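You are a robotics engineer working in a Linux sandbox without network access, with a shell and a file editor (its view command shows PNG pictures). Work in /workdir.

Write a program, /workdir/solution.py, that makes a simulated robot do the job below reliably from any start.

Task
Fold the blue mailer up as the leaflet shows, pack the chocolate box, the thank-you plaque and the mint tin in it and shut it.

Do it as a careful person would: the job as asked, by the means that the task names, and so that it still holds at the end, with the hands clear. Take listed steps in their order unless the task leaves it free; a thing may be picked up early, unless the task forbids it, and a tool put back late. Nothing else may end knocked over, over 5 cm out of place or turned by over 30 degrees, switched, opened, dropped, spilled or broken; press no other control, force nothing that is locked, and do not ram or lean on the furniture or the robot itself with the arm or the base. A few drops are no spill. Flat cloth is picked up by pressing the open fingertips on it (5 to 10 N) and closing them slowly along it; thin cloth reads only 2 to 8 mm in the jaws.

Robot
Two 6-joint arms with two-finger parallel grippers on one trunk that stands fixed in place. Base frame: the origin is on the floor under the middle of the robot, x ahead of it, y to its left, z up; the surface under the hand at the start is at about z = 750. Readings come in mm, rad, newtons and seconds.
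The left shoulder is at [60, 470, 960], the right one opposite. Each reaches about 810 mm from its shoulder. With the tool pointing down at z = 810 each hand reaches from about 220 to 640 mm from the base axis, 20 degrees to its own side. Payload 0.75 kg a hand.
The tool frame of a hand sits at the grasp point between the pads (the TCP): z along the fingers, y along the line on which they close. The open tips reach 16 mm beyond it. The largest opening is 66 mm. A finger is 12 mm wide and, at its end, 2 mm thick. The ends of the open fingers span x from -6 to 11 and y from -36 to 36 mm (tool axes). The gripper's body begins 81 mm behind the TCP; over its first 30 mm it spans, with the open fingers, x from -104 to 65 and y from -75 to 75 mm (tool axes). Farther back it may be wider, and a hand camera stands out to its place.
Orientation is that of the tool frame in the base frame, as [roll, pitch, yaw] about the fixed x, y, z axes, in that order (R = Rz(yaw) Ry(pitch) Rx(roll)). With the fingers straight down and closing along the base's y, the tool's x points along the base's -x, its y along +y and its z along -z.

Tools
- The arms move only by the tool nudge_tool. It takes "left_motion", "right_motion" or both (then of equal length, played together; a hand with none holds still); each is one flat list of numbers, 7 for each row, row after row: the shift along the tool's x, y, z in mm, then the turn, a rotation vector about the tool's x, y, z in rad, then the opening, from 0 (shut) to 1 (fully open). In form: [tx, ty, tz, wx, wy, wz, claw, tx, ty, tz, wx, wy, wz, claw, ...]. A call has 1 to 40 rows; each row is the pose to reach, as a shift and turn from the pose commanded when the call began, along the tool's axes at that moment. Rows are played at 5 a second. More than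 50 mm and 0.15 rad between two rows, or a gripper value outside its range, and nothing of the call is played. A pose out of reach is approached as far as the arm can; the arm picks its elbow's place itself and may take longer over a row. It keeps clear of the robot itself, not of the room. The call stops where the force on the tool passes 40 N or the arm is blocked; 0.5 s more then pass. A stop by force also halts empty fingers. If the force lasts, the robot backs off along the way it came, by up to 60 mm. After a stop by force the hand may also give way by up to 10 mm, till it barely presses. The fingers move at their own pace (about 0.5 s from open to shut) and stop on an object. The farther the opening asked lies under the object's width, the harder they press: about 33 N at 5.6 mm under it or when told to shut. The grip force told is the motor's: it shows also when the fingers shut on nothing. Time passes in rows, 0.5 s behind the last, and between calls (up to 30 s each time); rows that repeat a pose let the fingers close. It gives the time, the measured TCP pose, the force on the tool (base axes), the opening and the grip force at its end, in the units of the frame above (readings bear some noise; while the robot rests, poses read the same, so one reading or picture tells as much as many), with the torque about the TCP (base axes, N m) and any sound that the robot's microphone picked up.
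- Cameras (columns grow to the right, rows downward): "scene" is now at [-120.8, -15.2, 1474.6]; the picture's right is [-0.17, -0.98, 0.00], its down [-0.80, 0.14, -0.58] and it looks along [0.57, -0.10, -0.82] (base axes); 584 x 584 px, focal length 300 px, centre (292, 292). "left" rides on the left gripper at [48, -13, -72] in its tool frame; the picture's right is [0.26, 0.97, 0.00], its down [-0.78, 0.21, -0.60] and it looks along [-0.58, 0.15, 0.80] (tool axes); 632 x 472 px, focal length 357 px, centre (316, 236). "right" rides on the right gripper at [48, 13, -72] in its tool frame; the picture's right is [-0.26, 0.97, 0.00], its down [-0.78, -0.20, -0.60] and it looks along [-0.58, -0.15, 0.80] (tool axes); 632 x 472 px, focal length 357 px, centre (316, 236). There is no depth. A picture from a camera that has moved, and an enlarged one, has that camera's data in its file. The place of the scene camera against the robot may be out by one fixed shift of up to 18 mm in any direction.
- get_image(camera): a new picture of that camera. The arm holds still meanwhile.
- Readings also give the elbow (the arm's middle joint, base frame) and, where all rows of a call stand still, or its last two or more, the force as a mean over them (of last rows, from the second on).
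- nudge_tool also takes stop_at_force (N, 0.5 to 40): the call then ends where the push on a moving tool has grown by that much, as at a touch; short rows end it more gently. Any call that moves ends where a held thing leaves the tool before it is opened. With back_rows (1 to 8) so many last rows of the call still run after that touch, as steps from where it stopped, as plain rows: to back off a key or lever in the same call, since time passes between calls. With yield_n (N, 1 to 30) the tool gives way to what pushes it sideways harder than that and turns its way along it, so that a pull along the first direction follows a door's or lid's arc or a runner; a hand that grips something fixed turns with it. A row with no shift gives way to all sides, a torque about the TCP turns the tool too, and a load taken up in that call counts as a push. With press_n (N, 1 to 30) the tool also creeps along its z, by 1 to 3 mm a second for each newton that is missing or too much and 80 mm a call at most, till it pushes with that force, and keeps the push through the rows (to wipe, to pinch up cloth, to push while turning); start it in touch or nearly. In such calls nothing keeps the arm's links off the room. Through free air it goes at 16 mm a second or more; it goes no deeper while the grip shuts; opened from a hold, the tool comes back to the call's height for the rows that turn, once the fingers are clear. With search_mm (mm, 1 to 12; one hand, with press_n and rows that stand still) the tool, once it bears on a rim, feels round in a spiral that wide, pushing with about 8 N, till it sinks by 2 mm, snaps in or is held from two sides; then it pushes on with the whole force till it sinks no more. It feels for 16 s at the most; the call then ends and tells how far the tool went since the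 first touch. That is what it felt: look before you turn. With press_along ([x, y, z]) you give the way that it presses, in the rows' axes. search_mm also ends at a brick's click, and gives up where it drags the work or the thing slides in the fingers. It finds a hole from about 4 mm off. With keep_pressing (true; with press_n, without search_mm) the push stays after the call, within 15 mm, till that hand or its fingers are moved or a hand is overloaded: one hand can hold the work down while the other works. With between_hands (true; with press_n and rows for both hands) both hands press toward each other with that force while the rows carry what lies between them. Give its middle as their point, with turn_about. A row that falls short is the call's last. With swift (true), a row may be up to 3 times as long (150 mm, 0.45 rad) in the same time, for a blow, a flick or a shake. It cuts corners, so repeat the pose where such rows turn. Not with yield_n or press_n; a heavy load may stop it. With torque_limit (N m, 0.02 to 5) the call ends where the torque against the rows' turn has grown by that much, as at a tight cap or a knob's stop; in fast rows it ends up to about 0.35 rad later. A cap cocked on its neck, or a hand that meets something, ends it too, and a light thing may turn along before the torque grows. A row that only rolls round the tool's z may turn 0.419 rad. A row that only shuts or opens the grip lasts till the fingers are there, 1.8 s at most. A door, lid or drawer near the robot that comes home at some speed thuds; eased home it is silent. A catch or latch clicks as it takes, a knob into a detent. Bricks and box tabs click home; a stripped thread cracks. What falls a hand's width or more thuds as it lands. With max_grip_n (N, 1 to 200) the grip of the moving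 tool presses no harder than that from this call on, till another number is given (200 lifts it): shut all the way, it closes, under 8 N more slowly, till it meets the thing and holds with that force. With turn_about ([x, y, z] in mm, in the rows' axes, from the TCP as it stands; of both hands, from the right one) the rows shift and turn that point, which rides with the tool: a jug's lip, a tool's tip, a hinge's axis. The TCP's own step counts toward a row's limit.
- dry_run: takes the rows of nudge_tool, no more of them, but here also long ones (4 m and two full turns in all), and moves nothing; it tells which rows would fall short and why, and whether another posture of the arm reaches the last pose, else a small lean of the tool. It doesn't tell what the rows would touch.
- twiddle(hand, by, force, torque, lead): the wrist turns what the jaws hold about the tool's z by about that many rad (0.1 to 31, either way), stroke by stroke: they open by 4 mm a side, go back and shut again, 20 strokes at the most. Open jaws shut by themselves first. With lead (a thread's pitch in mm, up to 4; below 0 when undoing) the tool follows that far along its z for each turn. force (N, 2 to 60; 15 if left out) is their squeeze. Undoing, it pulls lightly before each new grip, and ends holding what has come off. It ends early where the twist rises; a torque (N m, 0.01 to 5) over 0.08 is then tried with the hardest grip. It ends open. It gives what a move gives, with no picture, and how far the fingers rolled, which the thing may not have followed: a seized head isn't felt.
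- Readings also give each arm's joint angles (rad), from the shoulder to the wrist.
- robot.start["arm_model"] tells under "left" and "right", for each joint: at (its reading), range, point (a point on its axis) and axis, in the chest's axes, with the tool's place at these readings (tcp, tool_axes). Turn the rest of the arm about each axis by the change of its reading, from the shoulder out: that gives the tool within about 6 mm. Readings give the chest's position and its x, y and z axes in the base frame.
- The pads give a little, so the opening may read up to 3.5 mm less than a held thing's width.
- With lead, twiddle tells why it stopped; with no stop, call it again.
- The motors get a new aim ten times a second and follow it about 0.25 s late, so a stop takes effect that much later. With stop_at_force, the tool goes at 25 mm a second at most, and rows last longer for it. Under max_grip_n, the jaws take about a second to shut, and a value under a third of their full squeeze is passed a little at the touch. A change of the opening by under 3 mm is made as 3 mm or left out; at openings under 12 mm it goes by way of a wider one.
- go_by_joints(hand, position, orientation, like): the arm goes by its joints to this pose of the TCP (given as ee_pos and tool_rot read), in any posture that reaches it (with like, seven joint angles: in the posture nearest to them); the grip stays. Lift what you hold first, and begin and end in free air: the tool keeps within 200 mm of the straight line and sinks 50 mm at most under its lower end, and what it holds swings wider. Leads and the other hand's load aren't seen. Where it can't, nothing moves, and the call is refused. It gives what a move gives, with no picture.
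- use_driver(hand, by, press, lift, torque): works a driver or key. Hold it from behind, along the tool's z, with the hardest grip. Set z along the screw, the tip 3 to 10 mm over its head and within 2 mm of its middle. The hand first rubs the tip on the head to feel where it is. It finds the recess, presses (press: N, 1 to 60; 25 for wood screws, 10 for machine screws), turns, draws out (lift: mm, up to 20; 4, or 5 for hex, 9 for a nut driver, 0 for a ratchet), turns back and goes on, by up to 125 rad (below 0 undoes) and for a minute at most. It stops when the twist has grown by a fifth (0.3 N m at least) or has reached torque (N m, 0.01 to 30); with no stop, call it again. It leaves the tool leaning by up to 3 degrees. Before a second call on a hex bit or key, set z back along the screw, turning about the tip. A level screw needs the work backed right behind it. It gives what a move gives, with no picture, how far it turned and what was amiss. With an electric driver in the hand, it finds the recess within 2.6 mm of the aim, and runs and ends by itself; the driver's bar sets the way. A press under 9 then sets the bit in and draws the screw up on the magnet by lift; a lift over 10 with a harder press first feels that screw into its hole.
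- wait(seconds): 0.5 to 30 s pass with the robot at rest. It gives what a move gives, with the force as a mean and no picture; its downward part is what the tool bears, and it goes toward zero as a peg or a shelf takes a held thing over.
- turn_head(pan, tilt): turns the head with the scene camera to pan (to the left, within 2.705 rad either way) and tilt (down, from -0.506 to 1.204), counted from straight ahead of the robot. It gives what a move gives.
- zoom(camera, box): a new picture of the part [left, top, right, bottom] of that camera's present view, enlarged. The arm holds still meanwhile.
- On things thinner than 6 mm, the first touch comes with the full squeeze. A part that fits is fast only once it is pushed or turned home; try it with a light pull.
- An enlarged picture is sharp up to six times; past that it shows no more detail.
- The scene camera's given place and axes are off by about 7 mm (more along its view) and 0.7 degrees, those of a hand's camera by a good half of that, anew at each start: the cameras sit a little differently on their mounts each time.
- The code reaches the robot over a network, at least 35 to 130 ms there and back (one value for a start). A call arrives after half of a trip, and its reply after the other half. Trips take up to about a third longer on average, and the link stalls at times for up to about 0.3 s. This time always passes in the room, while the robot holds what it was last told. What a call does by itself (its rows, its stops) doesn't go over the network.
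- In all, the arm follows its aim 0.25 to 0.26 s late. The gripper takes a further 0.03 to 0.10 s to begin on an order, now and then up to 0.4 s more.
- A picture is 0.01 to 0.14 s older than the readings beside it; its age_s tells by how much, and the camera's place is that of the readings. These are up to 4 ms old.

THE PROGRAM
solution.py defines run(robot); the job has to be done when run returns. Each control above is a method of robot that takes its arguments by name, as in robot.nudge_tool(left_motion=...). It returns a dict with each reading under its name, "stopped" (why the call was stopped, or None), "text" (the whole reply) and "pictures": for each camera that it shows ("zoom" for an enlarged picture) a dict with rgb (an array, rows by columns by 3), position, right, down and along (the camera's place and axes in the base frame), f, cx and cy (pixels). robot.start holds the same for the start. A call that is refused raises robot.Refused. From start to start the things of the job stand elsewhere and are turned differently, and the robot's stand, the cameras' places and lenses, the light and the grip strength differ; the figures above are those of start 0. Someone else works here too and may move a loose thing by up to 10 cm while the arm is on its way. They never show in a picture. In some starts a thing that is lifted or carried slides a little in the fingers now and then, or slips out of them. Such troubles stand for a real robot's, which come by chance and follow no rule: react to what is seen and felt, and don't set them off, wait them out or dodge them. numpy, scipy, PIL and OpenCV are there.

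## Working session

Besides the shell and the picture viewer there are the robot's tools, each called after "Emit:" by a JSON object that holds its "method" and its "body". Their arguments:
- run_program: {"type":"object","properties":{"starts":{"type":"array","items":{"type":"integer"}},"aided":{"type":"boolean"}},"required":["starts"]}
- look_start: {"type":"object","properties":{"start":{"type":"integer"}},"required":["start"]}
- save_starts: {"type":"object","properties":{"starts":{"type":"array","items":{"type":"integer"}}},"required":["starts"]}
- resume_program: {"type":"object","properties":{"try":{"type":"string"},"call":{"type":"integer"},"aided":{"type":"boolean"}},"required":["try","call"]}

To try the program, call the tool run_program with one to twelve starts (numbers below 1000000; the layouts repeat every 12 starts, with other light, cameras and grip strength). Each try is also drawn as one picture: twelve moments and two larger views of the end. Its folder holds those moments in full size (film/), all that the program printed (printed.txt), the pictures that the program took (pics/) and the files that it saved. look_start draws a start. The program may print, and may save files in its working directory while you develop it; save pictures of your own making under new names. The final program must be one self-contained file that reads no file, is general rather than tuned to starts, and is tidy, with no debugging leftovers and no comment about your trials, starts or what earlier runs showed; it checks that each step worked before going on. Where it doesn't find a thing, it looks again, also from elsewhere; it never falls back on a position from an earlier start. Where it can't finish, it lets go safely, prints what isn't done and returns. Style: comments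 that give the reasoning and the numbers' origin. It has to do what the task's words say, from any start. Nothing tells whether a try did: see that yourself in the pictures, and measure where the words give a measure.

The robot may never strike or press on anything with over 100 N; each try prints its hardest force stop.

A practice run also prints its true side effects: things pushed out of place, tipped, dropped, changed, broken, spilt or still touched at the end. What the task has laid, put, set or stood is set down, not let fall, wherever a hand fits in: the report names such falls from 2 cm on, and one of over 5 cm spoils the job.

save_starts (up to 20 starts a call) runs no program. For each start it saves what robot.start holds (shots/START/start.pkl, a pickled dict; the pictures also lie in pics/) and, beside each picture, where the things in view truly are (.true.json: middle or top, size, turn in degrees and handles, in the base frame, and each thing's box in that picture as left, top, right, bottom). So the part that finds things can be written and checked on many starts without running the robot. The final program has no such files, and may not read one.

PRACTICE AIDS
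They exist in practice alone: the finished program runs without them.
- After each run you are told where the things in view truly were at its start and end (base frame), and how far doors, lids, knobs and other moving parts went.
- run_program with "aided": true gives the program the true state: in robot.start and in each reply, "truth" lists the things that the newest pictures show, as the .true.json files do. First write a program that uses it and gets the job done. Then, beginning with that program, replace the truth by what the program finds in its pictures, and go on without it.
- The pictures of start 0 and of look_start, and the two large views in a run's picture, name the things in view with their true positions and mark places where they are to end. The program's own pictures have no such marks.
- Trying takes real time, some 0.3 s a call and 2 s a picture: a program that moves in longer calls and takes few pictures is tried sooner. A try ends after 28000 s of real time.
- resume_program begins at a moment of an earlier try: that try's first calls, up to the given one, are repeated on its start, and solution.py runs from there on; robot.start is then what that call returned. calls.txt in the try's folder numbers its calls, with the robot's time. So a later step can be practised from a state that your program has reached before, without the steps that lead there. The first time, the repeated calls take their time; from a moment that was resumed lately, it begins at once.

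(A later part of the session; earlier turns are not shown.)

```bash
cd /workdir && sed -n 1,530p dev/src/p4.py
```

```text
# ---------------------------------------------------------------------------------- looking

HEAD_TILT = 0.93     # rad; takes in the whole table


def apart(first, second):
    """The distance and the turn between two poses on the table."""
    return np.hypot(first[0] - second[0], first[1] - second[1]), abs(wrap(first[2] - second[2]))


class Lookout:
    """Takes the pictures and keeps what they tell of the mailer."""

    def __init__(self, rig):
        self.rig, self.pan, self.whole = rig, None, None
        self.gains = {camera: white_balance(View(picture)) for camera, picture in rig.reply['pictures'].items()}
        self.pose, self.angles = np.array([330.0, 0, 0]), dict.fromkeys(PANELS, 0.0)

    def face(self, pan):
        if pan != self.pan:
            self.rig.call('turn_head', pan=pan, tilt=HEAD_TILT)
            self.pan, self.whole = pan, self.picture('scene')

    def picture(self, camera, box=None):
        if box is None:
            picture = self.rig.call('get_image', camera=camera)['pictures'][camera]
        else:
            picture = self.rig.call('zoom', camera=camera, box=box)['pictures']['zoom']
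        view, arms = View(picture, self.gains[camera]), {arm.hand: arm for arm in self.rig.arms}
        if camera == 'scene':
            view.eye, view.axes = self.rig.calibration.camera(camera, view)
        elif camera in self.rig.calibration.mounts:
            view.eye, view.axes = self.rig.calibration.camera(camera, view, arms.pop(camera).joints())
        else:
            return view
        for arm in arms.values():
            view.cover(arm.balls())
        return view

    def close_up(self, points, margin):
        """An enlarged scene picture of the points and margin mm round them."""
        pixels, full = self.whole.project(points), len(self.whole.blue)
        size = min(np.ptp(pixels, axis=0).max() + 2 * margin * self.whole.pixels_per_mm(points.mean(0)), full)
        corner = np.clip((pixels.min(0) + pixels.max(0) - size) / 2, 0, full - size)
        return self.picture('scene', np.r_[corner, corner + size].tolist())

    def survey(self, *outcomes):
        """Measures the mailer and makes its frame the rig's; gives the picture.

        Each outcome names folds that may have changed and the angles that they would have then.
        """
        guesses = [{**self.angles, **outcome} for outcome in (*outcomes, {})]
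        changed = {name for outcome in outcomes for name in outcome if 'top' not in name}
        # Once folded, the lid and its flap shift whenever something touches them.
        loose = {name: limits for name, limits, fold in (('lid', (-75, 95), 'back wall'), ('tuck flap', (35, 103), 'tuck flap'))
                 if self.angles[fold] > 25}
        changed.update(loose)

        def doubts(guess, puzzled):
            """An inner wall may be hidden, so it stays near its guess. If nothing fits, the lid's parts may be anywhere."""
            ends = {name: [g[name] for g in ([guess] if 'inner' in name else guesses)] for name in changed}
            ranges = {name: np.clip((min(angles) - 15, max(angles) + 20), *loose.get(name, (-90, 103)))
                      for name, angles in ends.items()}
            if puzzled and loose:
                ranges.update(dict.fromkeys(carried('lid'), (-21, 103)), **loose)
            return {name: ranges[name] for name in PANELS if name in ranges}

        puzzled = False
        for pan, margin in ((0, 35), (0, 35), (0, 250), (0, 35), (0.3, 400), (0, 35), (-0.3, 400), (0, 35)):
            self.face(pan)
            corners = np.concatenate([PANELS[name].outline @ rot.T[:2] + origin for guess in guesses
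                                      for name, (rot, origin) in panel_frames(self.pose, guess).items()])
            sighting = Sighting(self.close_up(corners, margin), self.pose)
            # A fold that is guessed wrong misleads the wide search, so the old pose is tried as well.
            _, pose, angles = max((sighting.measure(self.pose, guess, doubts(guess, puzzled), within)
                                   for guess in guesses for within in (0, 125 + margin)), key=lambda fit: fit[0])
            if min(sighting.agreement(pose, angles, 2.5 if self.rig.calibration.values.any() else 10)) > 0.65:
                framed, self.pose = margin < 100 and apart(pose, self.pose)[0] < 35, pose
                if framed:
                    self.angles, self.rig.frame = angles, placed(pose)
                    return sighting.view
            else:
                puzzled = True
        raise Trouble('the mailer cannot be made out')

    def measure_lid(self, arm):
        """The angles of the lid and its tuck flap, from a hand that looks along their creases."""
        sighting = Sighting(self.picture(arm.hand), self.pose)
        flaps = (50, 65, 90) if self.angles['tuck flap'] > 25 else (0, 20)
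        angles = max(({**self.angles, 'lid': lid, 'tuck flap': flap} for lid in range(90, -76, -3) for flap in flaps),
                     key=partial(sighting.score, self.pose))
        for name, doubt in (('tuck flap', 15), ('lid', 3), ('tuck flap', 3)):
            angles[name] = sighting.scan(self.pose, angles, name, angles[name] - doubt, angles[name] + doubt)
        self.angles = angles

    def outlines(self, name, near=None):
        """Looks for a thing, close up with the head turned three ways and then from each hand."""
        for pan in (0, 0.3, -0.3):
            self.face(pan)
            if near is None:
                view = self.close_up(grid([230, 650], [-560, 560], [TABLE]), 0)
                outline = thing_outline(view, name)
                if outline is None:
                    continue
                near = view.on_level(outline.mean(0, keepdims=True), TABLE + 15)[0]
            view, near = self.close_up(placed(near)[1][None], 170), None
            yield view, thing_outline(view, name)
        for view in map(self.picture, HANDS):
            yield view, thing_outline(view, name)

    def find(self, name, near=None):
        """The pose of a thing that lies flat on the table."""
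        for view, outline in self.outlines(name, near):
            if outline is not None:
                pose, misfit = fit_thing(view, name, outline)
                if misfit < 4:
                    return pose
        raise Trouble(f'the {name} is not to be seen lying flat on the table')

    def in_mailer(self, name):
        rot, origin = placed(self.pose)
        for view, outline in self.outlines(name, self.pose):
            if outline is not None:
                u, v, _ = (view.on_level(outline.mean(0, keepdims=True), TABLE + 40)[0] - origin) @ rot
                return abs(u) < HALF_DEPTH + 10 and abs(v) < HALF_WIDTH
        return False


# ---------------------------------------------------------------------------------- the job

HOME = (393, -20, 0)     # here both arms reach every fold, and the front wall is clear of the deck
MIDDLE = (378, 0, 0)     # here both arms reach the middle of the finished box from above
WORLD = (0, 0, 0)
GRASP = tool(0, 0, 180)  # the hand on a thing, in the thing's frame
TRIES = 6
HOLD_OFF = 62            # with the holding hand this far off the middle, an inner wall swings past its camera

# Hand camera poses for the calibration: the TCP's x, y to the hand's own side and height over the
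# table; the tool's azimuth, tilt and roll. They turn every joint widely and all look at the blank.
VIEWPOINTS = ((460, 220, 110, 120, 60, -120), (490, 200, 120, 80, 60, -90), (320, 170, 190, 30, 50, -120),
              (310, 30, 180, 30, 50, 150), (440, 130, 100, 100, 20, -60), (490, 80, 140, 100, 0, -90),
              (340, 0, 170, 40, 0, 30), (390, 230, 150, 140, 60, 90), (380, 200, 110, 120, 60, 120),
              (350, 200, 100, 70, 40, 30))

Step = namedtuple('Step', 'name done do check', defaults=[None])


def arc(hinge, outward, angle, radius, push=0, lift=0, under=MID, **rest):
    """A goal on the underside of a panel that is turned up by angle from outward, radius from its crease.

    push is the force toward the crease, lift the one that turns the panel on.
    """
    cos, sin = np.cos(np.radians(angle)), np.sin(np.radians(angle))
    along, normal = cos * np.array(outward) + sin * UP, cos * UP - sin * np.array(outward)
    return Goal(np.r_[hinge, MID] + radius * along - under * normal, force=lift * normal - push * along, **rest)


def crease_force(angle, radius):
    """What it takes to fold a 190 mm crease: 0.26 N m a radian at first, under half of that once it yields."""
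    return 260 * np.radians(min(angle, 0.45 * angle + 6)) / radius


class Job:
    def __init__(self, robot):
        self.rig = Rig(robot)
        self.left, self.right = self.rig.arms
        self.lookout = Lookout(self.rig)
        self.holder = None       # the arm that holds the mailer down
        self.calibrated, self.places, self.clicked, self.packed = False, {}, [], []

    # -- the order of work

    def steps(self):
        """The leaflet's steps. Creased card springs back by about 70 degrees, so each fold is bent far over."""
        left, right = self.left, self.right

        def past(name, angle):
            return lambda: self.lookout.angles[name] > angle

        def look(*outcomes):
            return partial(self.lookout.survey, *outcomes)

        def ears(arm):
            return [Step(f'fold in the {name}', past(name, 70), partial(self.fold_ear, arm, end), look({name: 97}))
                    for end, name in ((-1, f'{arm.hand} front ear'), (1, f'{arm.hand} back ear'))]

        def side(arm):
            outer, top, inner = (f'{arm.hand} {part}' for part in ('outer wall', 'wall top', 'inner wall'))
            lifted, sprung, unrolled, rolled = ({outer: a, top: b, inner: c} for a, b, c in
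                                                ((0, 5, 20), (45, 48, 20), (50, 46, 65), (90, 90, 90)))
            return [Step(f'raise the {arm.hand} side', past(outer, 22), partial(self.raise_side, arm), look(sprung, lifted)),
                    Step(f'roll in the {arm.hand} side', lambda: past(outer, 80)() and arm in self.clicked,
                         partial(self.roll_side, arm, rolled, sprung, unrolled), look(rolled, sprung, unrolled))]

        def wing(arm):
            name = f'{arm.hand} wing'
            return Step(f'fold in the {name}', past(name, 82), partial(self.fold_wing, arm),
                        partial(self.inspect_lid, {name: 97}) if arm is right else look({name: 97}))

        # Bent far over, a wall presses its ears back against the flat side walls.
        return [
            Step('calibrate', lambda: self.calibrated, self.calibrate),
            Step('find the things', lambda: self.places, self.find_things),
            *[Step(f'move the {name} out of the way', partial(self.out_of_the_way, name), partial(self.clear, name),
                   self.find_things) for name in THINGS],
            Step('lift the right wing', self.wing_lifted, self.lift_wing, look({'right wing': 18})),
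            Step('stand up the back wall', past('back wall', 75), self.fold_back_wall,
                 look({'back wall': 89, 'lid': -46, 'left back ear': -45, 'right back ear': -45}, {'right wing': 0})),
            Step('stand up the front wall', past('front wall', 75), self.fold_front_wall,
                 look({'front wall': 90, 'left front ear': -29, 'right front ear': -29})),
            *ears(left), *ears(right), *side(right), *side(left),
            Step('fold in the tuck flap', past('tuck flap', 45), self.fold_tuck, look({'tuck flap': 61})),
            wing(left), wing(right),
            Step('open the lid wide', lambda: self.lid_opening() > 127, self.open_lid, partial(self.inspect_lid, {'lid': -50})),
            *[Step(f'pack the {name}', partial(self.packed.count, name), partial(self.pack, name),
                   partial(self.check_packed, name)) for name in THINGS],
            Step('lower the lid', lambda: self.lid_opening() < 102, self.lower_lid, partial(self.inspect_lid, {'lid': 5})),
            Step('shut the lid', lambda: self.lid_opening() < 7, self.shut_lid,
                 partial(self.inspect_lid, {'lid': 91, 'tuck flap': 88}, {'lid': 50, 'tuck flap': 50}, {'lid': 5, 'tuck flap': 55}))]

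    def run(self):
        """Works through the steps; gives the names of those that are not done."""
        steps = self.steps()
        while steps and self.insist(steps[0]):
            steps.pop(0)
        for tidy in (self.let_go, *(partial(self.park, arm) for arm in self.rig.arms)):
            self.attempt('clear the hands', tidy)
        return [step.name for step in steps]

    def insist(self, step):
        for _ in range(TRIES):
            if step.done():
                break
            self.attempt(step.name, step.do)
            if step.check and not self.attempt(step.name, step.check):     # a hand may be in the way
                self.attempt(step.name, self.park_both)
                self.attempt(step.name, step.check)
        return step.done()

    def attempt(self, name, action):
        """Tells whether the action went through. If it did not, the hands have backed off."""
        try:
            action()
            return True
        except Trouble as trouble:
            print(f'{name}: {trouble}')
            for arm in sorted(self.rig.arms, key=lambda arm: arm is self.holder):
                with suppress(Trouble):
                    arm.back_off()
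            self.holder = None
            return False
        finally:
            for arm in self.rig.arms:
                if arm is not self.holder:
                    arm.free()

    def wing_lifted(self):
        return self.lookout.angles['right wing'] > 9 or self.lookout.angles['back wall'] > 20

    def lid_opening(self):
        return 180 - self.lookout.angles['back wall'] - self.lookout.angles['lid']

    # -- postures

    def park(self, arm):
        """Lifts a hand to where it hides nothing from the scene camera."""
        frame, self.rig.frame, arm.finger = self.rig.frame, placed(WORLD), 0
        try:
            tip, spot = arm.aim()[0], [300, 430 * arm.side, 235]
            if tip[2] < 130:
                arm.go(Goal([*tip[:2], 130]))
            if np.linalg.norm(tip - spot) > 5:
                arm.swing(spot, DOWN, JAWS)
        finally:
            self.rig.frame = frame

    def park_both(self):
        self.let_go()
        for arm in self.rig.arms:
            self.park(arm)

    def aside(self, arm, rot, opening, flip=False):
        """Takes up a new posture beside the mailer, where the hand has room to turn."""
        spot, arm.finger = [-20, 200 * arm.side, 130], 0
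        if arm.aim()[0][2] < 200:
            arm.go(Goal(spot))
        arm.swing(spot, rot, opening, flip)

    def hold_down(self, arm, v, crosswise=False):
        """Pins the base to the table with two spread fingers, and measures the mailer as it then lies.

        Crosswise the gripper's body stays clear of the lid's flaps; else it leaves the side walls free.
        """
        rot, u = (tool(0, 0, 180), -15) if crosswise else (tool(-90 * arm.side, 0, 180), 0)
        if self.holder is arm and turn_between(arm.aim()[1], rot) < 0.3:
            if abs(arm.aim()[0][1] - v) < 6:
                return
            arm.go(Goal(arm.aim()[0] + 15 * UP, rows=3))
        else:
            self.bring_home()
            self.aside(arm, rot, 20)
            arm.go(Goal([-25, v, 105]))
            self.look_again()
            arm.go(Goal([u - 8, v, 60], rot))     # narrow, and clear of the lid
        self.holder = arm
        self.press_down(arm, (u, v), 18, rot, 56)
        self.lookout.survey()

    def look_again(self):
        """Makes sure that the mailer was not moved while the hands were on their way."""
        pose = self.lookout.pose
        self.lookout.survey()
        if max(apart(pose, self.lookout.pose)) > 6:
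            raise Trouble('the mailer was moved meanwhile')

    def let_go(self):
        """Takes the holding hand out of the mailer."""
        arm, self.holder = self.holder, None
        if arm:
            tip = arm.aim()[0]
            arm.go(Goal(tip + 4 * UP, rows=2), Goal(tip + 10 * UP), Goal(tip + 16 * UP, opening=20, rows=2),
                   Goal([tip[0] - 8, tip[1], 60]), Goal([-25, tip[1], 100]), Goal([-30, 200 * arm.side, 130]))
            arm.free()

    @staticmethod
    def press_down(arm, spot, force, rot=None, opening=0):
        arm.go(Goal([*spot, 19], rot, opening))
        arm.learn(0.5)
        arm.bear(Goal([*spot, CARD], rows=3, force=-0.6 * force * UP),
                 *[Goal([*spot, CARD], rows=1, force=-share * force * UP) for share in (0.75, 0.88, 1)])

    # -- getting ready

    def calibrate(self):
        for arm in self.rig.arms:
            arm.hop(arm.q)
            self.park(arm)
        calibration, lookout = self.rig.calibration, self.lookout
        scene = lookout.survey()
        calibration.blank_at(lookout.pose)
        calibration.add('scene', scene)
        calibration.solve()
        lookout.survey()
        for arm in self.rig.arms:
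            if arm.hand in calibration.mounts:
                continue
            pose, s, shots, self.rig.frame = lookout.pose, arm.side, [], placed(WORLD)
            for x, y, z, azimuth, tilt, roll in VIEWPOINTS:
                rot = tool(-s * azimuth, tilt, -s * roll)
                arm.swing([x, s * y, z] + rot @ FINGERTIP, rot, JAWS)
                shots.append((lookout.picture(arm.hand), arm.joints()))
            self.park(arm)
            lookout.survey()
            if max(apart(pose, lookout.pose)) > 1.5:
                raise Trouble('the blank was moved meanwhile')
            for view, q in shots:
                calibration.add(arm.hand, view, q)
        if min(calibration.solve().values()) < 0.45:
            self.rig.calibration = Calibration()
            raise Trouble('the pictures do not agree with each other')
        lookout.pose, self.calibrated = calibration.poses[-1], True

    def bring_home(self, home=HOME):
        """Brings the mailer to where the arms reach it, and leaves it measured."""
        self.let_go()
        for _ in range(TRIES):
            self.lookout.survey()
            pose, angles = self.lookout.pose, self.lookout.angles
            distance, turn = apart(pose, home)
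            # The flat blank takes the longest reaches; later there is more slack, most for a turn to the left.
            if angles['back wall'] < 20:
                near = distance < 7 and turn < 3
            elif home == HOME:
                near = distance < 14 and pose[0] > HOME[0] - 8 and -4 < pose[2] < 9
            elif len(self.packed) < len(THINGS):
                near = distance < 14 and turn < 8
            else:
                near = distance < 23 and -5 < pose[2] < 13
            if near:
                return
            goal = (*home[:2], pose[2] - np.clip(pose[2], -40, 40))
            way = np.linspace(pose, goal, int(distance / 8 + turn / 3) + 3)
            if angles['front wall'] > 70:
                self.tow(way)
            else:
                self.drag(way, (85, 120) if pose[0] < 330 and angles['back wall'] < 10 else (0, 130))
        raise Trouble('the mailer does not follow the fingers')

    def drag(self, way, spot):
        """Slides the blank along a way of poses under two fingertips, which grip card better than the table does."""
        def at(arm, pose, z, force=0, rows=None):
            rot, origin = placed(pose)
            tip = origin + rot @ [spot[0], spot[1] * arm.side, z - TABLE]
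            return Goal(tip, tool(-50 * arm.side, 12), 0, rows, -force * UP)

        arms, self.rig.frame = self.rig.arms, placed(WORLD)
        for arm in arms:
            arm.finger = 0
            arm.swing(*at(arm, way[0], 90)[:3])
            arm.go(at(arm, way[0], 17))
            arm.learn()
        self.rig.move({arm: [at(arm, way[0], 3, 4, 3)] for arm in arms})
        landed = {arm: arm.miss() for arm in arms}
        self.rig.move({arm: [at(arm, pose, 3, 4, 1) for pose in way] for arm in arms})
        # The soft arms lag; their readings tell by how much.
        ends = {arm: at(arm, way[-1], 3).tip + (landed[arm] - arm.miss()) * [1, 1, 0] for arm in arms}
        self.rig.move({arm: [Goal(end, rows=4, force=-4 * UP), Goal(end, rows=2), Goal(end + 37 * UP, rows=2),
                             Goal([380, 200 * arm.side, 130])] for arm, end in ends.items()})

    def tow(self, way):
        """Slides the box along a way of poses by its front wall. The hand leans away from a lowered lid."""
        arm = self.left if way[0][1] > HOME[1] + 30 else self.right
        grip = ry(self.lookout.angles['front wall']) @ [-58, 25 * arm.side, 0] + [-HALF_DEPTH, 0, MID]
        rot = tool(-90 * arm.side, 0 if self.lid_opening() > 102 else 50)
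        self.aside(arm, rot, 36)
        arm.go(Goal([grip[0], 150 * arm.side, 115]), Goal(grip + 40 * UP))
        arm.learn()
        arm.go(Goal(grip, rows=3), Goal(grip, opening=0, rows=4))
        self.rig.frame = placed(way[-1])
        arm.go(Goal(grip, rot, rows=len(way)), Goal(grip, rows=3))
        arm.learn(1)
        arm.go(Goal(grip, rows=3), Goal(grip, opening=36, rows=3), Goal(grip + 45 * UP),
               Goal([grip[0], 150 * arm.side, 115]), Goal([-20, 200 * arm.side, 130]))

    # -- folding

    @staticmethod
    def pry(arm, hinge, outward, length, top, push, lift=lambda angle: 1, rot=lambda angle: None):
        """Lifts a panel that lies flat to the angle top: a fingertip pushes on its cut edge and takes it up by friction."""
        beside = np.r_[hinge, 0] + (length + 6) * np.array(outward)
        arm.go(Goal(beside + 40 * UP, rot(0), JAWS), Goal(beside + 14 * UP, rows=2))
        arm.learn()
        # It is pressed well down on the table, so that it meets the edge low and does not ride over it.
        arm.go(Goal(beside, rows=3, force=-4 * UP), arc(hinge, outward, 0, length, push + 0.5, -4, 0.4, rows=4))
        arm.go(*[arc(hinge, outward, angle, length, push, lift(angle), 0.4, rot=rot(angle), rows=3)
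                 for angle in (3, 6, 9, 12, 16, *range(20, top + 1, 5))])

    def lift_wing(self):
        """The right wing is the handle by which a finger gets under the lid. It must not stand too steeply for that."""
        left, right, hinge, outward = self.left, self.right, (188, -WING_CREASE), (0, -1, 0)
        length = WING_EDGE - WING_CREASE
        self.bring_home()
        left.finger, right.finger = 0, -1
        left.swing([175, 60, 50], tool(-40, 36), 0)
        right.swing([188, -160, 50], ry(-4) @ tool(90, 24, 90), JAWS)
        self.press_down(left, (175, 60), 10)
        # Under an edge that stands up a little already, the finger slips in as far as its push takes it.
        top, push = (40, 5.5) if self.lookout.angles['right wing'] < 2 else (30, 4)
        self.pry(right, hinge, outward, length, top, push)
        self.rig.wait(3)
        right.go(arc(hinge, outward, top - 3, length + 16, rows=2), Goal([150, -220, 50]))
        left.go(Goal([175, 60, 50]), Goal([-10, 110, 60]))

    def fold_back_wall(self):
        """Lifts lid and back wall together on one finger, pinches the lid, and with it folds the wall far over."""
        left, right, crease, height = self.left, self.right, np.array([HALF_DEPTH, 0, MID]), LID_CREASE - HALF_DEPTH

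        def fork(angle, radius, v, tilt, rows=2, above=0):
            rot = ry(-min(angle, 16 + 0.6 * angle)) @ tool(90, tilt, 90)
            return Goal(crease + ry(-angle) @ [radius, v, above], rot, JAWS, rows,
                        ry(-angle) @ UP * crease_force(angle, radius))

        def on_lid(wall, lid, opening, force, rows=2, under=0):
            tip = crease + ry(-wall) @ [height, -74, 0] + ry(-lid) @ [22, 0, -under]
            return Goal(tip, rx(-25) @ ry(-lid) @ tool(90, 90, 90), opening, rows, force)

        if not self.wing_lifted():     # a failed try may have flattened it
            self.lift_wing()
        self.bring_home()
        wall, lid = self.lookout.angles['back wall'], self.lookout.angles['lid']
        left.finger, right.finger = 0, -1
        left.swing([-43, 35, 45], tool(-12, 39, 90), 0)
        if wall < 20:
            right.swing([150, -200, 50], fork(0, 92, -150, 55).rot, JAWS)
            right.go(fork(0, 92, -152, 55, None, 20), fork(0, 92, -148, 55, 2, 9))
            right.learn(0.7)
            self.press_down(left, (-43, 35), 18)
            # The finger keeps just off the table: pushed along it at this slant, it would dig in.
            right.go(fork(0, 92, -146, 55, 2, 2.5), fork(0, 92, -95, 55, 6, 2),
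                     *[fork(*place) for place in ((8, 92, -93, 58), (16, 92, -91, 65), (25, 92, -88, 72), (35, 92, -84, 80),
                                                  (45, 93, -80, 82), (55, 93, -80, 82), (65, 93, -80, 82))],
                     *[on_lid(angle, angle, JAWS, ry(-angle) @ UP * 2.5, under=MID) for angle in (80, 92, 105)])
            right.go(on_lid(105, 105, 0, ry(-105) @ UP * 2.5, 5, MID))
            right.finger = 0
        else:     # it stands half way, and the lid can be pinched where it is
            right.finger, pinch = 0, on_lid(wall, max(wall + lid, 42), 40, (0, 0, 0), None)
            right.swing(pinch.tip - 130 * pinch.rot[:, 2], pinch.rot, 40)
            self.press_down(left, (-43, 35), 18)
            right.go(pinch, pinch._replace(opening=0, rows=5), on_lid(105, 90, 0, (0, 0, 0), None))
        if right.width() < CARD / 2:
            raise Trouble('the lid is not between the fingers')
        # The lid is bent back on the way, so that it will lean well clear of the hands that work in the box.
        right.go(on_lid(120, 100, 0, (-2, 0, -3)), on_lid(135, 92, 0, (-1, 0, -5)))
        right.bear(*[on_lid(wall, lid, 0, -down * UP) for wall, lid, down in
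                     ((146, 84, 9), (150, 80, 10), (153, 77, 11), (156, 76, 11.5), (159, 76, 11.5), (161, 76, 11.5))])
        self.rig.wait(10)     # the crease sets while it is held
        right.go(*[on_lid(wall, lid, 0, (-ahead, 0, -down)) for wall, lid, ahead, down in
                   ((148, 76, 0, 5), (135, 73, 0, 2), (120, 66, 0.5, 1), (105, 56, 0.5, 0), (90, 42, 0, 0))])
        tip, rot = right.aim()
        right.go(Goal(tip, opening=40, rows=3), Goal(tip - 110 * rot[:, 2]), Goal([100, -230, 130], opening=JAWS))
        left.go(Goal([-43, 35, 50]), Goal([-50, 120, 70]))

    def fold_front_wall(self):
        left, right, hinge, outward = self.left, self.right, (-HALF_DEPTH, 60), (-1, 0, 0)
        length = -FRONT_EDGE - HALF_DEPTH

        def rot(angle):     # leans away from the holding hand as the wall comes over
            return rx(np.interp(angle, [50, 100], [8, 28])) @ tool(0, 12, -90)

        def behind(angle, share=1.0, rows=1):
            return arc(hinge, outward, angle, 60, 0, share * crease_force(angle, 60), rot=rot(angle), rows=rows,
                       opening=np.interp(angle, [90, 130], [JAWS, 23]))

        self.bring_home()
        left.finger, right.finger = 0, 1
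        left.swing([-10, 110, 45], tool(-75, 38, -90), 0)
        right.swing([-120, -130, 90], rot(0), JAWS)
        left.go(Goal([34, 84, 30]))
        self.press_down(left, (33, 84), 19)
        if self.lookout.angles['front wall'] < 15:
            self.pry(right, hinge, outward, length, 50, 5.5, lambda angle: 1 + crease_force(angle, length), rot)
        right.go(arc(hinge, outward, 48, 90, rows=None), arc(hinge, outward, 10, 84, rows=3), behind(10, 0, 2),
                 *[behind(angle, rows=2 if angle < 50 else 1) for angle in (*range(20, 131, 10), 136, 143, 149, 155)])
        self.rig.wait(10)
        right.go(*[behind(angle, max(0, angle - 88) / 70) for angle in range(140, 59, -10)],
                 Goal([-95, 60, 110], opening=JAWS), Goal([-95, -150, 110]), Goal([-20, -200, 130]))
        left.go(Goal([34, 84, 8], rows=3), Goal([34, 84, 33]), Goal([0, 110, 110]), Goal([-20, 200, 130]))
```

```bash
cd /workdir && sed -n 530,888p dev/src/p4.py
```

```text
    def fold_ear(self, arm, end):
        """One finger wraps the ear round onto its wall while the other goes behind the wall; then they pinch."""
        s, rot = arm.side, tool(-90 * arm.side, 67)

        def at(inside, v, opening=0, rows=None, force=(0, 0), z=27):
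            return Goal([end * (HALF_DEPTH - inside), s * v, z], rot, opening, rows, [-end * force[0], -s * force[1], 0])

        self.hold_down(self.other(arm), -s * 10)
        if turn_between(arm.aim()[1], rot) > 0.3:
            self.aside(arm, rot, 0, flip=True)
        arm.finger = -end * s
        arm.go(Goal([arm.aim()[0][0], s * 180, 52], rot, 0), at(-55, 180, z=42), at(-55, 165))
        arm.learn()
        arm.go(at(-54, 122), *[at(inside, v, opening, 2, force) for inside, v, opening, force in (
            (-36, 123, 0, (0.5, 0)), (-18, 129, 0, (1, -0.3)), (0, 131, 0, (1, 0)), (16, 126, 20, (1, 0.5)),
            (24, 112, 46, (0.5, 1.5)), (26, 95, 56, (0, 2)), (24, 80, 56, (0, 2)), (18, 70, 40, (0, 2)), (12, 68, 26, (0, 1)))])
        arm.go(at(4, 68, 4.6, 3))
        self.rig.wait(0.5)
        arm.go(at(30, 70, 53, 3), at(46, 80, JAWS, 2), at(48, 180, JAWS))

    def other(self, arm):
        return self.right if arm is self.left else self.left

    @staticmethod
    def over_side(arm, v, z, tilt, opening=0, force=(0, 0), rows=None):
        """A goal across the middle of a side wall. With opening None the lower finger stays on the wall's outside."""
        s = arm.side
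        if opening is None:
            opening = (100 - v) / np.cos(np.radians(tilt))
        # The turn and the lean keep the gripper's body off the lid and the other hand.
        rot = (rz(s * np.interp(tilt, [20, 60], [0, 12])) @ ry(-np.interp(tilt, [0, 55], [12, 0]))
               @ tool(-90 * s, tilt, -90 * s))
        return Goal([0, s * v, z], rot, opening, rows, [0, -s * force[0], -force[1]])

    def raise_side(self, arm):
        """Pries up the inner wall, stands the whole side up from below, and bends it flat over the ears."""
        s, outward, at = arm.side, (0, arm.side, 0), partial(self.over_side, arm)

        def rot(tilt):
            return tool(-90 * s, tilt, -90 * s)

        def on_inner(outer, slope, opening, length=58, rows=None):
            tip = sum(r * rx(angle)[:, 1] for r, angle in ((HALF_WIDTH, 0), (SIDE_WALL, outer), (length, slope)))
            return Goal(tip * [1, s, 1], rot(90 - slope), opening, rows)

        self.hold_down(self.other(arm), -s * HOLD_OFF)
        angles, hinge = self.lookout.angles, (0, s * (HALF_WIDTH + SIDE_WALL))
        outer, slope = np.cumsum([angles[name] for name in carried(f'{arm.hand} outer wall')])[[0, 2]]
        self.aside(arm, rot(20), JAWS)
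        arm.finger = s
        arm.swing([0, s * 270, 100], rot(20), JAWS)
        if slope < 10:
            self.pry(arm, hinge, outward, INNER_EDGE - abs(hinge[1]), 50, 3.5)     # more would buckle the side
            arm.go(arc(hinge, outward, 46, 92, rows=2))
        elif slope > 32:     # so far bent, it would only give way to a finger; the side is first pulled up by it
            arm.finger = 0
            arm.go(on_inner(outer, slope, 40, 110), on_inner(outer, slope, 40), on_inner(outer, slope, 0, rows=5))
            arm.go(*[on_inner(*state, 0, rows=2) for state in np.linspace((outer, slope), (88, 75), 7)])
            self.rig.wait(5)
            arm.go(on_inner(60, 65, 0), on_inner(30, 55, 0), on_inner(30, 55, 40, rows=3), on_inner(30, 55, 40, 110))
        arm.go(Goal([0, s * 330, 60], rot(30)))
        arm.finger = -s
        arm.go(Goal([0, s * 280, 50], rot(44), 0, 6))
        arm.go(Goal([0, s * 266, 30]), Goal([0, s * 264, 7], rows=2))
        arm.learn(0.5)
        arm.go(Goal([0, s * 240, 6], rows=3), *[
            arc((0, s * HALF_WIDTH), outward, angle, np.interp(angle, [2, 12, 24, 40, 60, 90], [141, 136, 126, 112, 101, 98]),
                lift=0.8, rot=rot(np.interp(angle, [2, 12, 24, 90], [44, 58, 66, 62])), rows=2 if angle < 30 else 1)
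            for angle in (6, 12, 18, 24, 32, 40, 50, 60, 70, 80, 88, 93)])
        arm.go(at(78, 101, 72, 0, (2, 0.5), 2), at(60, 97, 78, 0, (2, 1.5), 3), at(58, 88, 76, 0, (3, 12), 4))
        arm.bear(at(58, 81, 68, 0, (2, 13), 3), at(58, 80, 66, 0, (2, 15), 2), at(58, 78, 64, 0, (1, 15), 2))
        self.rig.wait(5)
        arm.go(at(62, 90, 66, 0, (0, 1), 3), at(110, 102, 62, rows=4), at(170, 102, 55, rows=3), at(215, 102, 52, rows=3))

    def roll_side(self, arm, *outcomes):
        """Rolls the inner wall down between the fingers, over the ears. A push on the top squares the roll."""
        at, outer = partial(self.over_side, arm), f'{arm.hand} outer wall'
        self.hold_down(self.other(arm), -arm.side * HOLD_OFF)
        if turn_between(arm.aim()[1], at(215, 102, 52).rot) > 0.3:
            self.aside(arm, at(215, 102, 52).rot, 0)
        arm.finger, self.rig.heard = -arm.side, ''
        if self.lookout.angles[outer] < 80:
            arm.go(at(215, 102, 52), at(165, 100, 52, 53), at(100, 98, 52, 53, (1, 0), 4), at(66, 96, 50, None, (2, 1), 3),
                   at(52, 80, 30, None, (2, 2.5), 4), at(50, 62, 17, None, (1.5, 2.5), 3),
                   at(56, 44, 8, None, (1.5, 2.5), 3), at(70, 29, 3, None, (1, 2), 3), at(69, 16, 0, 32, (0, 1), 3))
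        else:     # rolled already, but the tabs stand beside their slots
            arm.go(at(130, 110, 0, 40), at(72, 100, 0, 40), at(72, 25, 0, 40))
        self.pinch_side(arm)
        self.lookout.survey(*outcomes)
        if self.lookout.angles[outer] > 80:
            arm.go(at(170, 110, 60), at(60, 105, 68), at(60, 92, 68))
            arm.bear(*[at(60, 81, 68, 0, (0, down), 4) for down in (8, 12, 16)])
            arm.go(at(60, 100, 68, rows=3), at(170, 110, 60), at(215, 110, 52))
            if 'click' in self.rig.heard:
                self.clicked.append(arm)

    def pinch_side(self, arm):
        """Works the tabs into the slots. A hard pinch jams them on the base; under a light one they slide along."""
        at = partial(self.over_side, arm)
        arm.finger = arm.side
        arm.go(at(100, 22, 0, 18, (0, -2), 4))
        for _ in range(5):
            arm.go(at(100, 26, 0, 0, (0, -2), 5), at(100, 26, 0, 0, (0, -2), 3), grip=6)
            arm.go(at(100, 17, 0, 0, (0, 3), 5), at(100, 17, 0, 0, (0, 3), 5))
            if 'click' in self.rig.heard:
                break
        arm.finger = 0
        tip = arm.aim()[0]
        arm.go(Goal(tip, opening=33, rows=3), Goal(tip + 85 * UP), grip=FULL_GRIP)
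        arm.finger = -arm.side
        arm.go(at(170, 110, 40), at(215, 110, 52))

    def view_lid(self, arm):
        """The scene camera sees the lid's angle poorly, and half open like shut, so a hand looks from the side.

        Gives the lid's axes and the middle of its crease, in the mailer's frame.
        """
        lookout = self.lookout
        self.aside(arm, tool(-90 * arm.side, 67), JAWS, flip=True)
        u = 30 if self.lid_opening() > 60 else -20     # keeps the flap in the gap between the fingers
        arm.go(Goal([u, 225 * arm.side, 115], tool(-90 * arm.side, 50)))
        lookout.measure_lid(arm)
        rot, origin = panel_frames(WORLD, lookout.angles)['lid']
        return rot, origin + rot @ [LID_CREASE, 0, 0] - TABLE * UP

    def lead_tuck(self, jaws, bent, rest, push=0):
        """Pinches the tuck flap from the side, bends it and the lid, holds them, and lets them back to rest.

        bent and rest are the lid's opening (None leaves it) and the flap's angle; push is a force toward the crease.
        """
        arm, crease = self.left, self.view_lid(self.left)[1]
        start = self.lid_opening(), max(0, self.lookout.angles['tuck flap'])
        bent, rest = ((opening or start[0], flap) for opening, flap in (bent, rest))

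        def at(state, v, opening, rows=None, force=0):
            lid = ry(state[0] - 180)
            tip = crease + lid @ ([TUCK_CREASE - LID_CREASE, v, 0] + ry(-state[1]) @ [40, 0, 0])
            return Goal(tip, lid @ ry(-state[1]) @ tool(-90, 90, -90), opening, rows, -force * lid[:, 0])

        arm.swing(*at(start, 200, jaws)[:3], flip=True)
        arm.go(at(start, 110, jaws))
        arm.learn(0.5)
        arm.go(at(start, 66, jaws), at(start, 66, 0, 5))
        arm.go(*[at(state, 66, 0, 3, force) for *state, force in np.linspace((*start, 0), (*bent, push), 8)[1:]])
        self.rig.wait(4)
        arm.go(*[at(state, 66, 0, 3, force) for *state, force in np.linspace((*bent, push), (*rest, 0), 4)[1:]],
               at(rest, 66, 33, 3), at(rest, 190, 33))

    def fold_tuck(self):
        self.hold_down(self.right, -HOLD_OFF)
        self.lead_tuck(JAWS, (None, 112), (None, 64))     # the crease's limit is 114

    def fold_wing(self, arm):
        """Like an ear, with the lid for the wall.

        The finger pushes far out on the wing and near the lid's crease, or the lid would give way instead.
        """
        s = arm.side
        self.hold_down(self.other(arm), -s * 10, crosswise=True)
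        lid, crease = self.view_lid(arm)

        def at(inside, v, opening, rows=None, force=(0, 0)):
            return Goal(crease + lid @ [42, s * v, inside], lid @ tool(-90 * s, 90, -90 * s), opening, rows,
                        lid @ [0, -s * force[1], force[0]])

        arm.finger = -s
        arm.swing(*at(-22, 205, 0)[:3], flip=True)
        arm.go(at(-22, 175, 0))
        arm.learn(0.7)
        arm.go(at(-22, 137, 0), at(0, 137, 0, 3, (1, 0)), *[at(inside, v, opening, 2, force) for inside, v, opening, force in (
            (16, 137, 0, (1, 0)), (31, 132, 10, (1, 0.5)), (43, 122, 30, (1, 1)), (49, 107, 56, (0.5, 1.5)),
            (42, 90, 64, (0, 2.3)), (33, 74, 56, (0, 2.5)), (22, 62, 40, (0, 2)), (14, 58, 26, (0, 1)))])
        arm.go(at(4, 58, 4.6, 3))
        self.rig.wait(3)
        arm.go(at(30, 58, 53, 3), at(50, 70, JAWS, 2), at(56, 90, JAWS, 2), at(56, 190, JAWS), at(56, 230, JAWS))

    def open_lid(self):
        """Bends the lid back till its flaps are out of the way of the hand that packs."""
        self.hold_down(self.right, -10, crosswise=True)
        self.lead_tuck(40, (178, 64), (140, 64))

    # -- the things

    def pick_up(self, name, pose):
        """Grips a thing by its long sides and lifts it a little. Gives the arm and the fingertips' height on it."""
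        arm = self.left if pose[1] > 0 else self.right
        arm.finger = 0
        for _ in range(TRIES):     # it may be moved while the hand is on its way
            # Of the two ways round, this one keeps the last joint off its limit, here and on to the box.
            easiest = np.degrees(np.arctan2(*(pose[:2] - shoulder(arm.hand)[:2])[::-1])) - 105 * arm.side
            pose = np.array([*pose[:2], easiest + wrap(pose[2] - easiest, 180)])
            self.rig.frame = placed(pose)
            arm.swing([0, 0, 130], GRASP, JAWS)
            arm.go(Goal([0, 0, 80]))
            aimed, pose = pose, self.lookout.find(name, pose)
            pose[2] = aimed[2] + wrap(pose[2] - aimed[2], 180)
            if max(apart(pose, aimed)) < 10:
                break
        self.rig.frame = placed(pose)
        arm.go(Goal([0, 0, 28], GRASP))
        arm.learn()
        arm.go(Goal([0, 0, 8], rows=3))
        if arm.miss()[2] > 4:
            raise Trouble(f'a finger has landed on the {name}')
        arm.go(Goal([0, 0, 4], rows=1), Goal([0, 0, 4], opening=0, rows=6), grip=25)
        if not -5 < arm.width() - THINGS[name][1] < 4:
            raise Trouble(f'the {name} is not in the fingers')
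        arm.laden, height = True, 4 + arm.miss()[2]
        arm.go(Goal([0, 0, 30], rows=3))
        return arm, height

    @staticmethod
    def set_down(arm, name, spot):
        """Lowers the fingertips to the spot and opens them just enough."""
        arm.go(Goal(spot + 14 * UP))
        arm.learn()
        arm.go(Goal(spot, rows=3, force=-2 * UP))
        arm.laden, arm.way_back = False, []
        arm.go(Goal(spot + UP, opening=THINGS[name][1] + 7, rows=3), Goal([*spot[:2], 100]), grip=FULL_GRIP)

    def clear(self, name):
        """Moves a thing to the table's side."""
        if not self.places:
            self.find_things()
        arm, height = self.pick_up(name, self.places.pop(name))
        y = 475 * arm.side
        x = min(range(300, 521, 10), key=lambda x: abs(x - self.rig.frame[1][0]) + 20 * sum(
            max(0, 115 - np.hypot(x - other[0], y - other[1])) for other in self.places.values()))
        self.rig.frame = placed((x, y, -90 * arm.side))
        arm.go(Goal([0, 0, 30], GRASP))
        self.set_down(arm, name, height * UP)

    def find_things(self):
        self.places = {}
        self.park_both()
        self.places = {name: self.lookout.find(name) for name in THINGS}

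    def out_of_the_way(self, name):
        """Folding sweeps the hands low over 390 mm to either side of the mailer."""
        return name in self.places and abs(self.places[name][1] - HOME[1]) > 390 + THINGS[name][0] / 2

    def pack(self, name):
        """Stacks a thing in the middle of the box, where neither the tuck flap nor the wings come."""
        self.bring_home(MIDDLE)
        self.park_both()
        arm, height = self.pick_up(name, self.lookout.find(name))
        s, floor = arm.side, CARD + sum(THINGS[other][2] for other in self.packed)
        # It travels low as far as it can, so that a slip is no fall.
        self.rig.frame = placed(self.lookout.pose)
        arm.go(Goal([-25, s * 200, 30], rz(-90 * s) @ GRASP))
        self.lookout.survey()
        arm.go(Goal([-25, s * 185, 30], rz(-90 * s) @ GRASP), Goal([-25, s * 180, 103]), Goal([-25, s * 20, 103]), Goal([2, 0, 96]))
        self.set_down(arm, name, np.array([2, 0, floor + height]))
        arm.go(Goal([-25, s * 20, 105], opening=33), Goal([-25, s * 200, 110]))

    def check_packed(self, name):
        self.park_both()
        self.lookout.survey()
        if self.lookout.in_mailer(name):
            self.packed.append(name)

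    # -- shutting

    def lower_lid(self):
        """Bends the lid forward so that it rests about upright.

        A push would tip the light box over, but the bent flap turns the lid with hardly any force.
        """
        self.bring_home(MIDDLE)
        self.lead_tuck(40, (46, 94), (84, 64), 2.5)

    @staticmethod
    def astride(u, z, lean, opening, push=0, down=0, tilt=25, rows=6):
        """A goal for the right hand over the lid; lean raises its front finger."""
        return Goal([u, 30, z], ry(lean) @ tool(90, tilt), opening, rows, (push, 0, -down))

    def reach_over(self, goal, finger):
        """Brings a finger of the right hand in from the side."""
        arm = self.right
        self.aside(arm, goal.rot, goal.opening)
        arm.finger = finger
        arm.swing([goal.tip[0], -170, goal.tip[2]], goal.rot, goal.opening)
        arm.go(goal)
        arm.learn(0.7)

    def shut_lid(self):
        """Tucks the lid in, and holds it down till its creases have set."""
        arm = self.right
        if self.lid_opening() < 20:     # tucked in, but ajar
            self.reach_over(self.astride(-10, 135, 8, 62, rows=None), -1)
        elif self.lid_opening() < 60:     # the flap has missed, and the lid rests too low for another try
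            return self.raise_lid()
        else:
            self.bring_home(MIDDLE)
            self.tuck_lid()
        arm.go(self.astride(-18, 80, 8, 62, 0, 7))
        self.rig.wait(10)
        # Straight up first, so that a lid which springs open does not take the box along.
        tip = arm.aim()[0]
        arm.go(Goal([*tip[:2], 110], rows=4), Goal([*tip[:2], 210]), Goal([0, -200, 190]))

    def raise_lid(self):
        """Bends the lid upright again. A finger on the front corner, ahead of the wing, keeps the box from tipping."""
        arm = self.right

        def at(v, z, down=0, rows=None):
            return self.over_side(arm, v, z, 68, 0, (0, down), rows)._replace(tip=[-50, -v, z])

        self.aside(arm, at(170, 110).rot, 0)
        arm.finger = -arm.side
        arm.go(at(170, 110), at(115, 95))
        arm.learn(0.7)
        arm.go(at(84, 92), at(84, 80, 6, 4))
        self.lead_tuck(JAWS, (122, 64), (84, 64))
        arm.go(at(84, 94, rows=3), at(170, 110))

    def tuck_lid(self):
        """The rear finger brings the lid down while the front one curls the tuck flap in behind the front wall.

        That would push the box away, so the left hand stands behind it.
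        """
        left, right, astride = self.left, self.right, self.astride

        def backstop(u, v, force=0, rows=None, z=40):
            return Goal([u, v, z], tool(max(-114, -111 - self.lookout.pose[2]), 67), 0, rows, (-force, 0, 0))

        if left.q[4] > 0:
            self.aside(left, tool(-90, 67), 0, flip=True)
        left.finger = 0
        left.swing(*backstop(80, 170, z=60)[:3], flip=True)
        self.reach_over(astride(68, 226, 0, 10, tilt=45, rows=None), 1)
        right.go(astride(18, 203, -4, 33, 0, 0.6, 40), astride(-22, 180, 4, 59, -0.3, 1, 30))
        left.go(backstop(80, 130), backstop(72, 24))
        left.learn()
        left.go(backstop(60, 24, 0, 3))
        # The flap's edge clears the front wall only if it is bent by over 108 degrees while the lid is still
        # 36 degrees open. This way was fitted to a spring model of both creases, to do that in spite of 7 mm of error.
        way = ((-58, 152, 5, 61, -0.6, 1.8), (-45, 128, -5, 63, 2, 2.4), (-31, 117, -20, 51, 4.4, 3.7),
               (-37, 99, -22, 39, 3.5, 5.9), (-48, 97, -8, 40, 1.7, 4.9))
        right.grip = 15
        self.rig.move({right: [astride(*place) for place in way],
                       left: [backstop(60, 24, force, 6) for force in (0, 0.7, 3.4, 3.1, 0.9)]})
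        right.grip = FULL_GRIP
        right.finger = -1     # the front finger lets the flap go, or the lid's corner would wedge in the jaws
        self.rig.move({right: [astride(-5, 97, 2, 58, 0, 3, rows=4), astride(-12, 82, 8, 62, 0, 5, rows=4)],
                       left: [backstop(60, 24, 0, 3)]})
        left.go(backstop(73, 40), backstop(85, 170), backstop(85, 190, z=110))
        left.free()

    def inspect_lid(self, *outcomes):
        self.rig.wait(4)     # a lid that will not stay has moved by now
        self.lookout.survey(*outcomes)
        self.view_lid(self.right if self.holder is self.left else self.left)


def run(robot):
    undone = Job(robot).run()
    print(f'Not done: {", ".join(undone)}.' if undone else 'The mailer is folded, packed and shut.')
```

```bash
cd /workdir && cat dev/L.py; ls runs | tail -30; cut -c1-170 runs/098_start44/dev.txt | grep -v "err \[[^]]*\] $" | sed -n 1,140p
```

```text
import pickle,json,time,glob,sys,os
for f in sorted(glob.glob('/workdir/dev/src/p*.py')): exec(compile(open(f).read(),f,'exec'))
np.set_printoptions(suppress=True,linewidth=200)
def qread(r,h):
    return inverse(h,np.array(r[h+'_ee_pos']),Rotation.from_euler('xyz',r[h+'_tool_rot']).as_matrix(),np.delete(r[h+'_joint angles'],2)*JOINT_SIGN[h])
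def draw(view,pose,angles,out=None,reach=2,**k):
    im=np.clip(255*(view.rgb/255)**0.7,0,255).astype(np.uint8).copy(); F=panel_frames(pose,angles)
    for n,(R,t) in F.items():
        q=view.project(np.c_[PANELS[n].outline,np.zeros(len(PANELS[n].outline))]@R.T+t); cv2.polylines(im,[np.round(np.clip(q-0.5,-3000,3000)*8).astype(np.int32)],True,(255,255,255),1,cv2.LINE_AA,3) if k.get('wire') else None
    e=Edges(view,F,reach*view.pixels_per_mm(placed(pose)[1]))
    for p in e.seen: cv2.circle(im,tuple(np.round(p-0.5).astype(int)),1,(0,255,0),-1)
    if out: cv2.imwrite(out,im[...,::-1])
    return im
def log(r,start=None):
    r,_,k=str(r).partition('/')
    d=glob.glob(f'/workdir/runs/{int(r):03d}_start{k or "*"}')[0]
    for c in ('scene','left','right'):
        if os.path.exists(f'{d}/pics/000_{c}.json') and not os.environ.get('NOWB'):
            j=json.load(open(f'{d}/pics/000_{c}.json')); j['rgb']=cv2.imread(f'{d}/pics/000_{c}.png')[...,::-1]; GAINS[c]=white_balance(View(j))
    return pickle.load(open(d+'/log.pkl','rb'))
GAINS=defaultdict(lambda:1)
def tips(r,a,b):
    """wanted and read fingertip for calls a..b"""
    L=log(r); C=Calibration(); C.values=[e for e in L if e['kind']=='survey'][-1]['values']; last={}
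    for e in L:
        if 'arms' in e and a<=e['n']<=b and e['kind'] in('nudge_tool','wait'):
            for h,(q,w,fing,F) in e['arms'].items():
                if h in last and np.allclose(last[h],q) and e['kind']!='wait': continue
                last[h]=q; off,sh,_=C.arm(h); A,o=e['frame']
                def T(q): P,R=forward(h,q+off); return (P+sh+R@(FINGERTIP+[0,fing*w/2,0])-o)@A,A.T@R
                (p,R),(p2,R2)=T(q),T(qread(e['r'],h))
                if p[2]<200: print(e['n'],h[0],p.round(),'miss',(p2-p).round(1),np.degrees(rotvec(R2@R.T)).round(1),'F',F.round(),'w',round(w),e['r'][h+'_width'])
def pic(e):
    p=dict(list(e['pics'].values())[0]); p['rgb']=cv2.imdecode(p['rgb'],1); return p
def sview(L,s,n=None):
    C=Calibration(); C.values=s['values']
    e=[e for e in L if e.get('pics') and e['n']==(n or s['n']) and e['kind']=='zoom'][0]
    v=View(pic(e),GAINS['scene']); v.eye,v.axes=C.camera('scene',v); v.cover(s['balls']); return v
def show(r,*ns,wire=1):
    L=log(r); ims=[]
    for n in ns:
        s=[s for s in L if s['kind']=='survey' and s['n']>=n][0]; v=sview(L,s,n)
        ims.append(draw(v,s['pose'],s['angles'],None,wire=wire)[...,::-1])
    cv2.imwrite('/tmp/m.png',np.hstack(ims))
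def side(L,s):
    C=Calibration(); C.values=s['values']; C.mounts=s['mounts']
    v=View(pic([e for e in L if e.get('pics') and e['n']==s['n']][0]),GAINS[s['hand']]); v.eye,v.axes=C.camera(s['hand'],v,s['q']); v.cover(s['balls']); return v
087_start32
088_start27
088_start33
088_start34
088_start35
088_start36
088_start37
088_start38
088_start41
089_start35
090_start35
091_start35
092_start35
093_start36
094_start36
095_start36
096_start36
097_start36
098_start42
098_start43
098_start44
098_start45
098_start46
098_start47
098_start48
098_start49
099_start42
100_start42
101_start42
102_start42
0 CALIBRATE t=0
8   at [383.9 -29.4  33.2] err [41.   1.9  0.4] 4 looks
8   cal {'scene': 0.96} [0. 0. 0. 0. 0. 0.] [0. 0. 0. 0. 0. 0.] [4.9 1.2 0.3]
10   at [347.7 -30.1  33.1] err [ 0.  0. -0.] 2 looks
58   cal {'scene': 0.98, 'left': 0.72, 'right': 0.69} [ 0.8 -0.3  0.3 -1.7  0.8  0.9] [ 0.1 -0.1  0.3  0.6 -1.4 -1.3] [1.2 1.3 0.3]
58 FIND THE THINGS t=144
60   find chocolate box [321. 374. 108.] err [-1.2 -3.3  0.2]
64 MOVE THE CHOCOLATE BOX OUT OF THE WAY t=144
69     stopped in row 3 (left hand): the force on the tool passed its limit a
69   TROUBLE stopped in row 3 (left hand): the force on the tool passed its limit at 51 N (the readings [('clear', 1665), ('pick_up', 1642)]
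78 MOVE THE CHOCOLATE BOX OUT OF THE WAY t=165
93   find chocolate box [300. 474.  90.] err [-0.6 -4.4 -0.3]
95   find thank-you plaque [ 324. -281.  108.] err [ 3.1 -0.5 -0.9]
97 MOVE THE THANK-YOU PLAQUE OUT OF THE WAY t=188
112   find chocolate box [300. 474.  90.] err [-0.6 -4.4 -0.3]
116 MOVE THE MINT TIN OUT OF THE WAY t=211
131   find chocolate box [300. 474.  90.] err [-0.5 -4.5 -0.3]
135 LIFT THE RIGHT WING t=234
145   at [390.5 -20.6   8.1] err [-0.4 -0.5 -0. ] 2 looks
167   at [398.6 -22.    3.7] err [-0.4 -0.4  0.2] rw=2/0 
167 LIFT THE RIGHT WING t=303
198   at [398.  -24.7   3.4] err [-0.5 -0.2  0.1] rw=16/14 
198 STAND UP THE BACK WALL t=363
215   TROUBLE the lid is not between the fingers [('fold_back_wall', 1406)]
234 SURVEY FAILED
234   TROUBLE the mailer cannot be made out [('survey', 1848), ('survey', 999)]
254 SURVEY FAILED
254   TROUBLE the mailer cannot be made out [('survey', 1848), ('survey', 999)]
254 STAND UP THE BACK WALL t=521
270 SURVEY FAILED
270   TROUBLE the mailer cannot be made out [('fold_back_wall', 1384), ('bring_home', 1282)]
286 SURVEY FAILED
286   TROUBLE the mailer cannot be made out [('survey', 1848), ('survey', 999)]
302 SURVEY FAILED
302   TROUBLE the mailer cannot be made out [('survey', 1848), ('survey', 999)]
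302 STAND UP THE BACK WALL t=635
318 SURVEY FAILED
318   TROUBLE the mailer cannot be made out [('fold_back_wall', 1384), ('bring_home', 1282)]
334 SURVEY FAILED
334   TROUBLE the mailer cannot be made out [('survey', 1848), ('survey', 999)]
350 SURVEY FAILED
350   TROUBLE the mailer cannot be made out [('survey', 1848), ('survey', 999)]
350 STAND UP THE BACK WALL t=750
366 SURVEY FAILED
366   TROUBLE the mailer cannot be made out [('fold_back_wall', 1384), ('bring_home', 1282)]
382 SURVEY FAILED
382   TROUBLE the mailer cannot be made out [('survey', 1848), ('survey', 999)]
398 SURVEY FAILED
398   TROUBLE the mailer cannot be made out [('survey', 1848), ('survey', 999)]
398 STAND UP THE BACK WALL t=882
414 SURVEY FAILED
414   TROUBLE the mailer cannot be made out [('fold_back_wall', 1384), ('bring_home', 1282)]
430 SURVEY FAILED
430   TROUBLE the mailer cannot be made out [('survey', 1848), ('survey', 999)]
446 SURVEY FAILED
446   TROUBLE the mailer cannot be made out [('survey', 1848), ('survey', 999)]
446 STAND UP THE BACK WALL t=1014
462 SURVEY FAILED
462   TROUBLE the mailer cannot be made out [('fold_back_wall', 1384), ('bring_home', 1282)]
478 SURVEY FAILED
478   TROUBLE the mailer cannot be made out [('survey', 1848), ('survey', 999)]
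494 SURVEY FAILED
494   TROUBLE the mailer cannot be made out [('survey', 1848), ('survey', 999)]
494 NOT DONE: stand up the back wall
```

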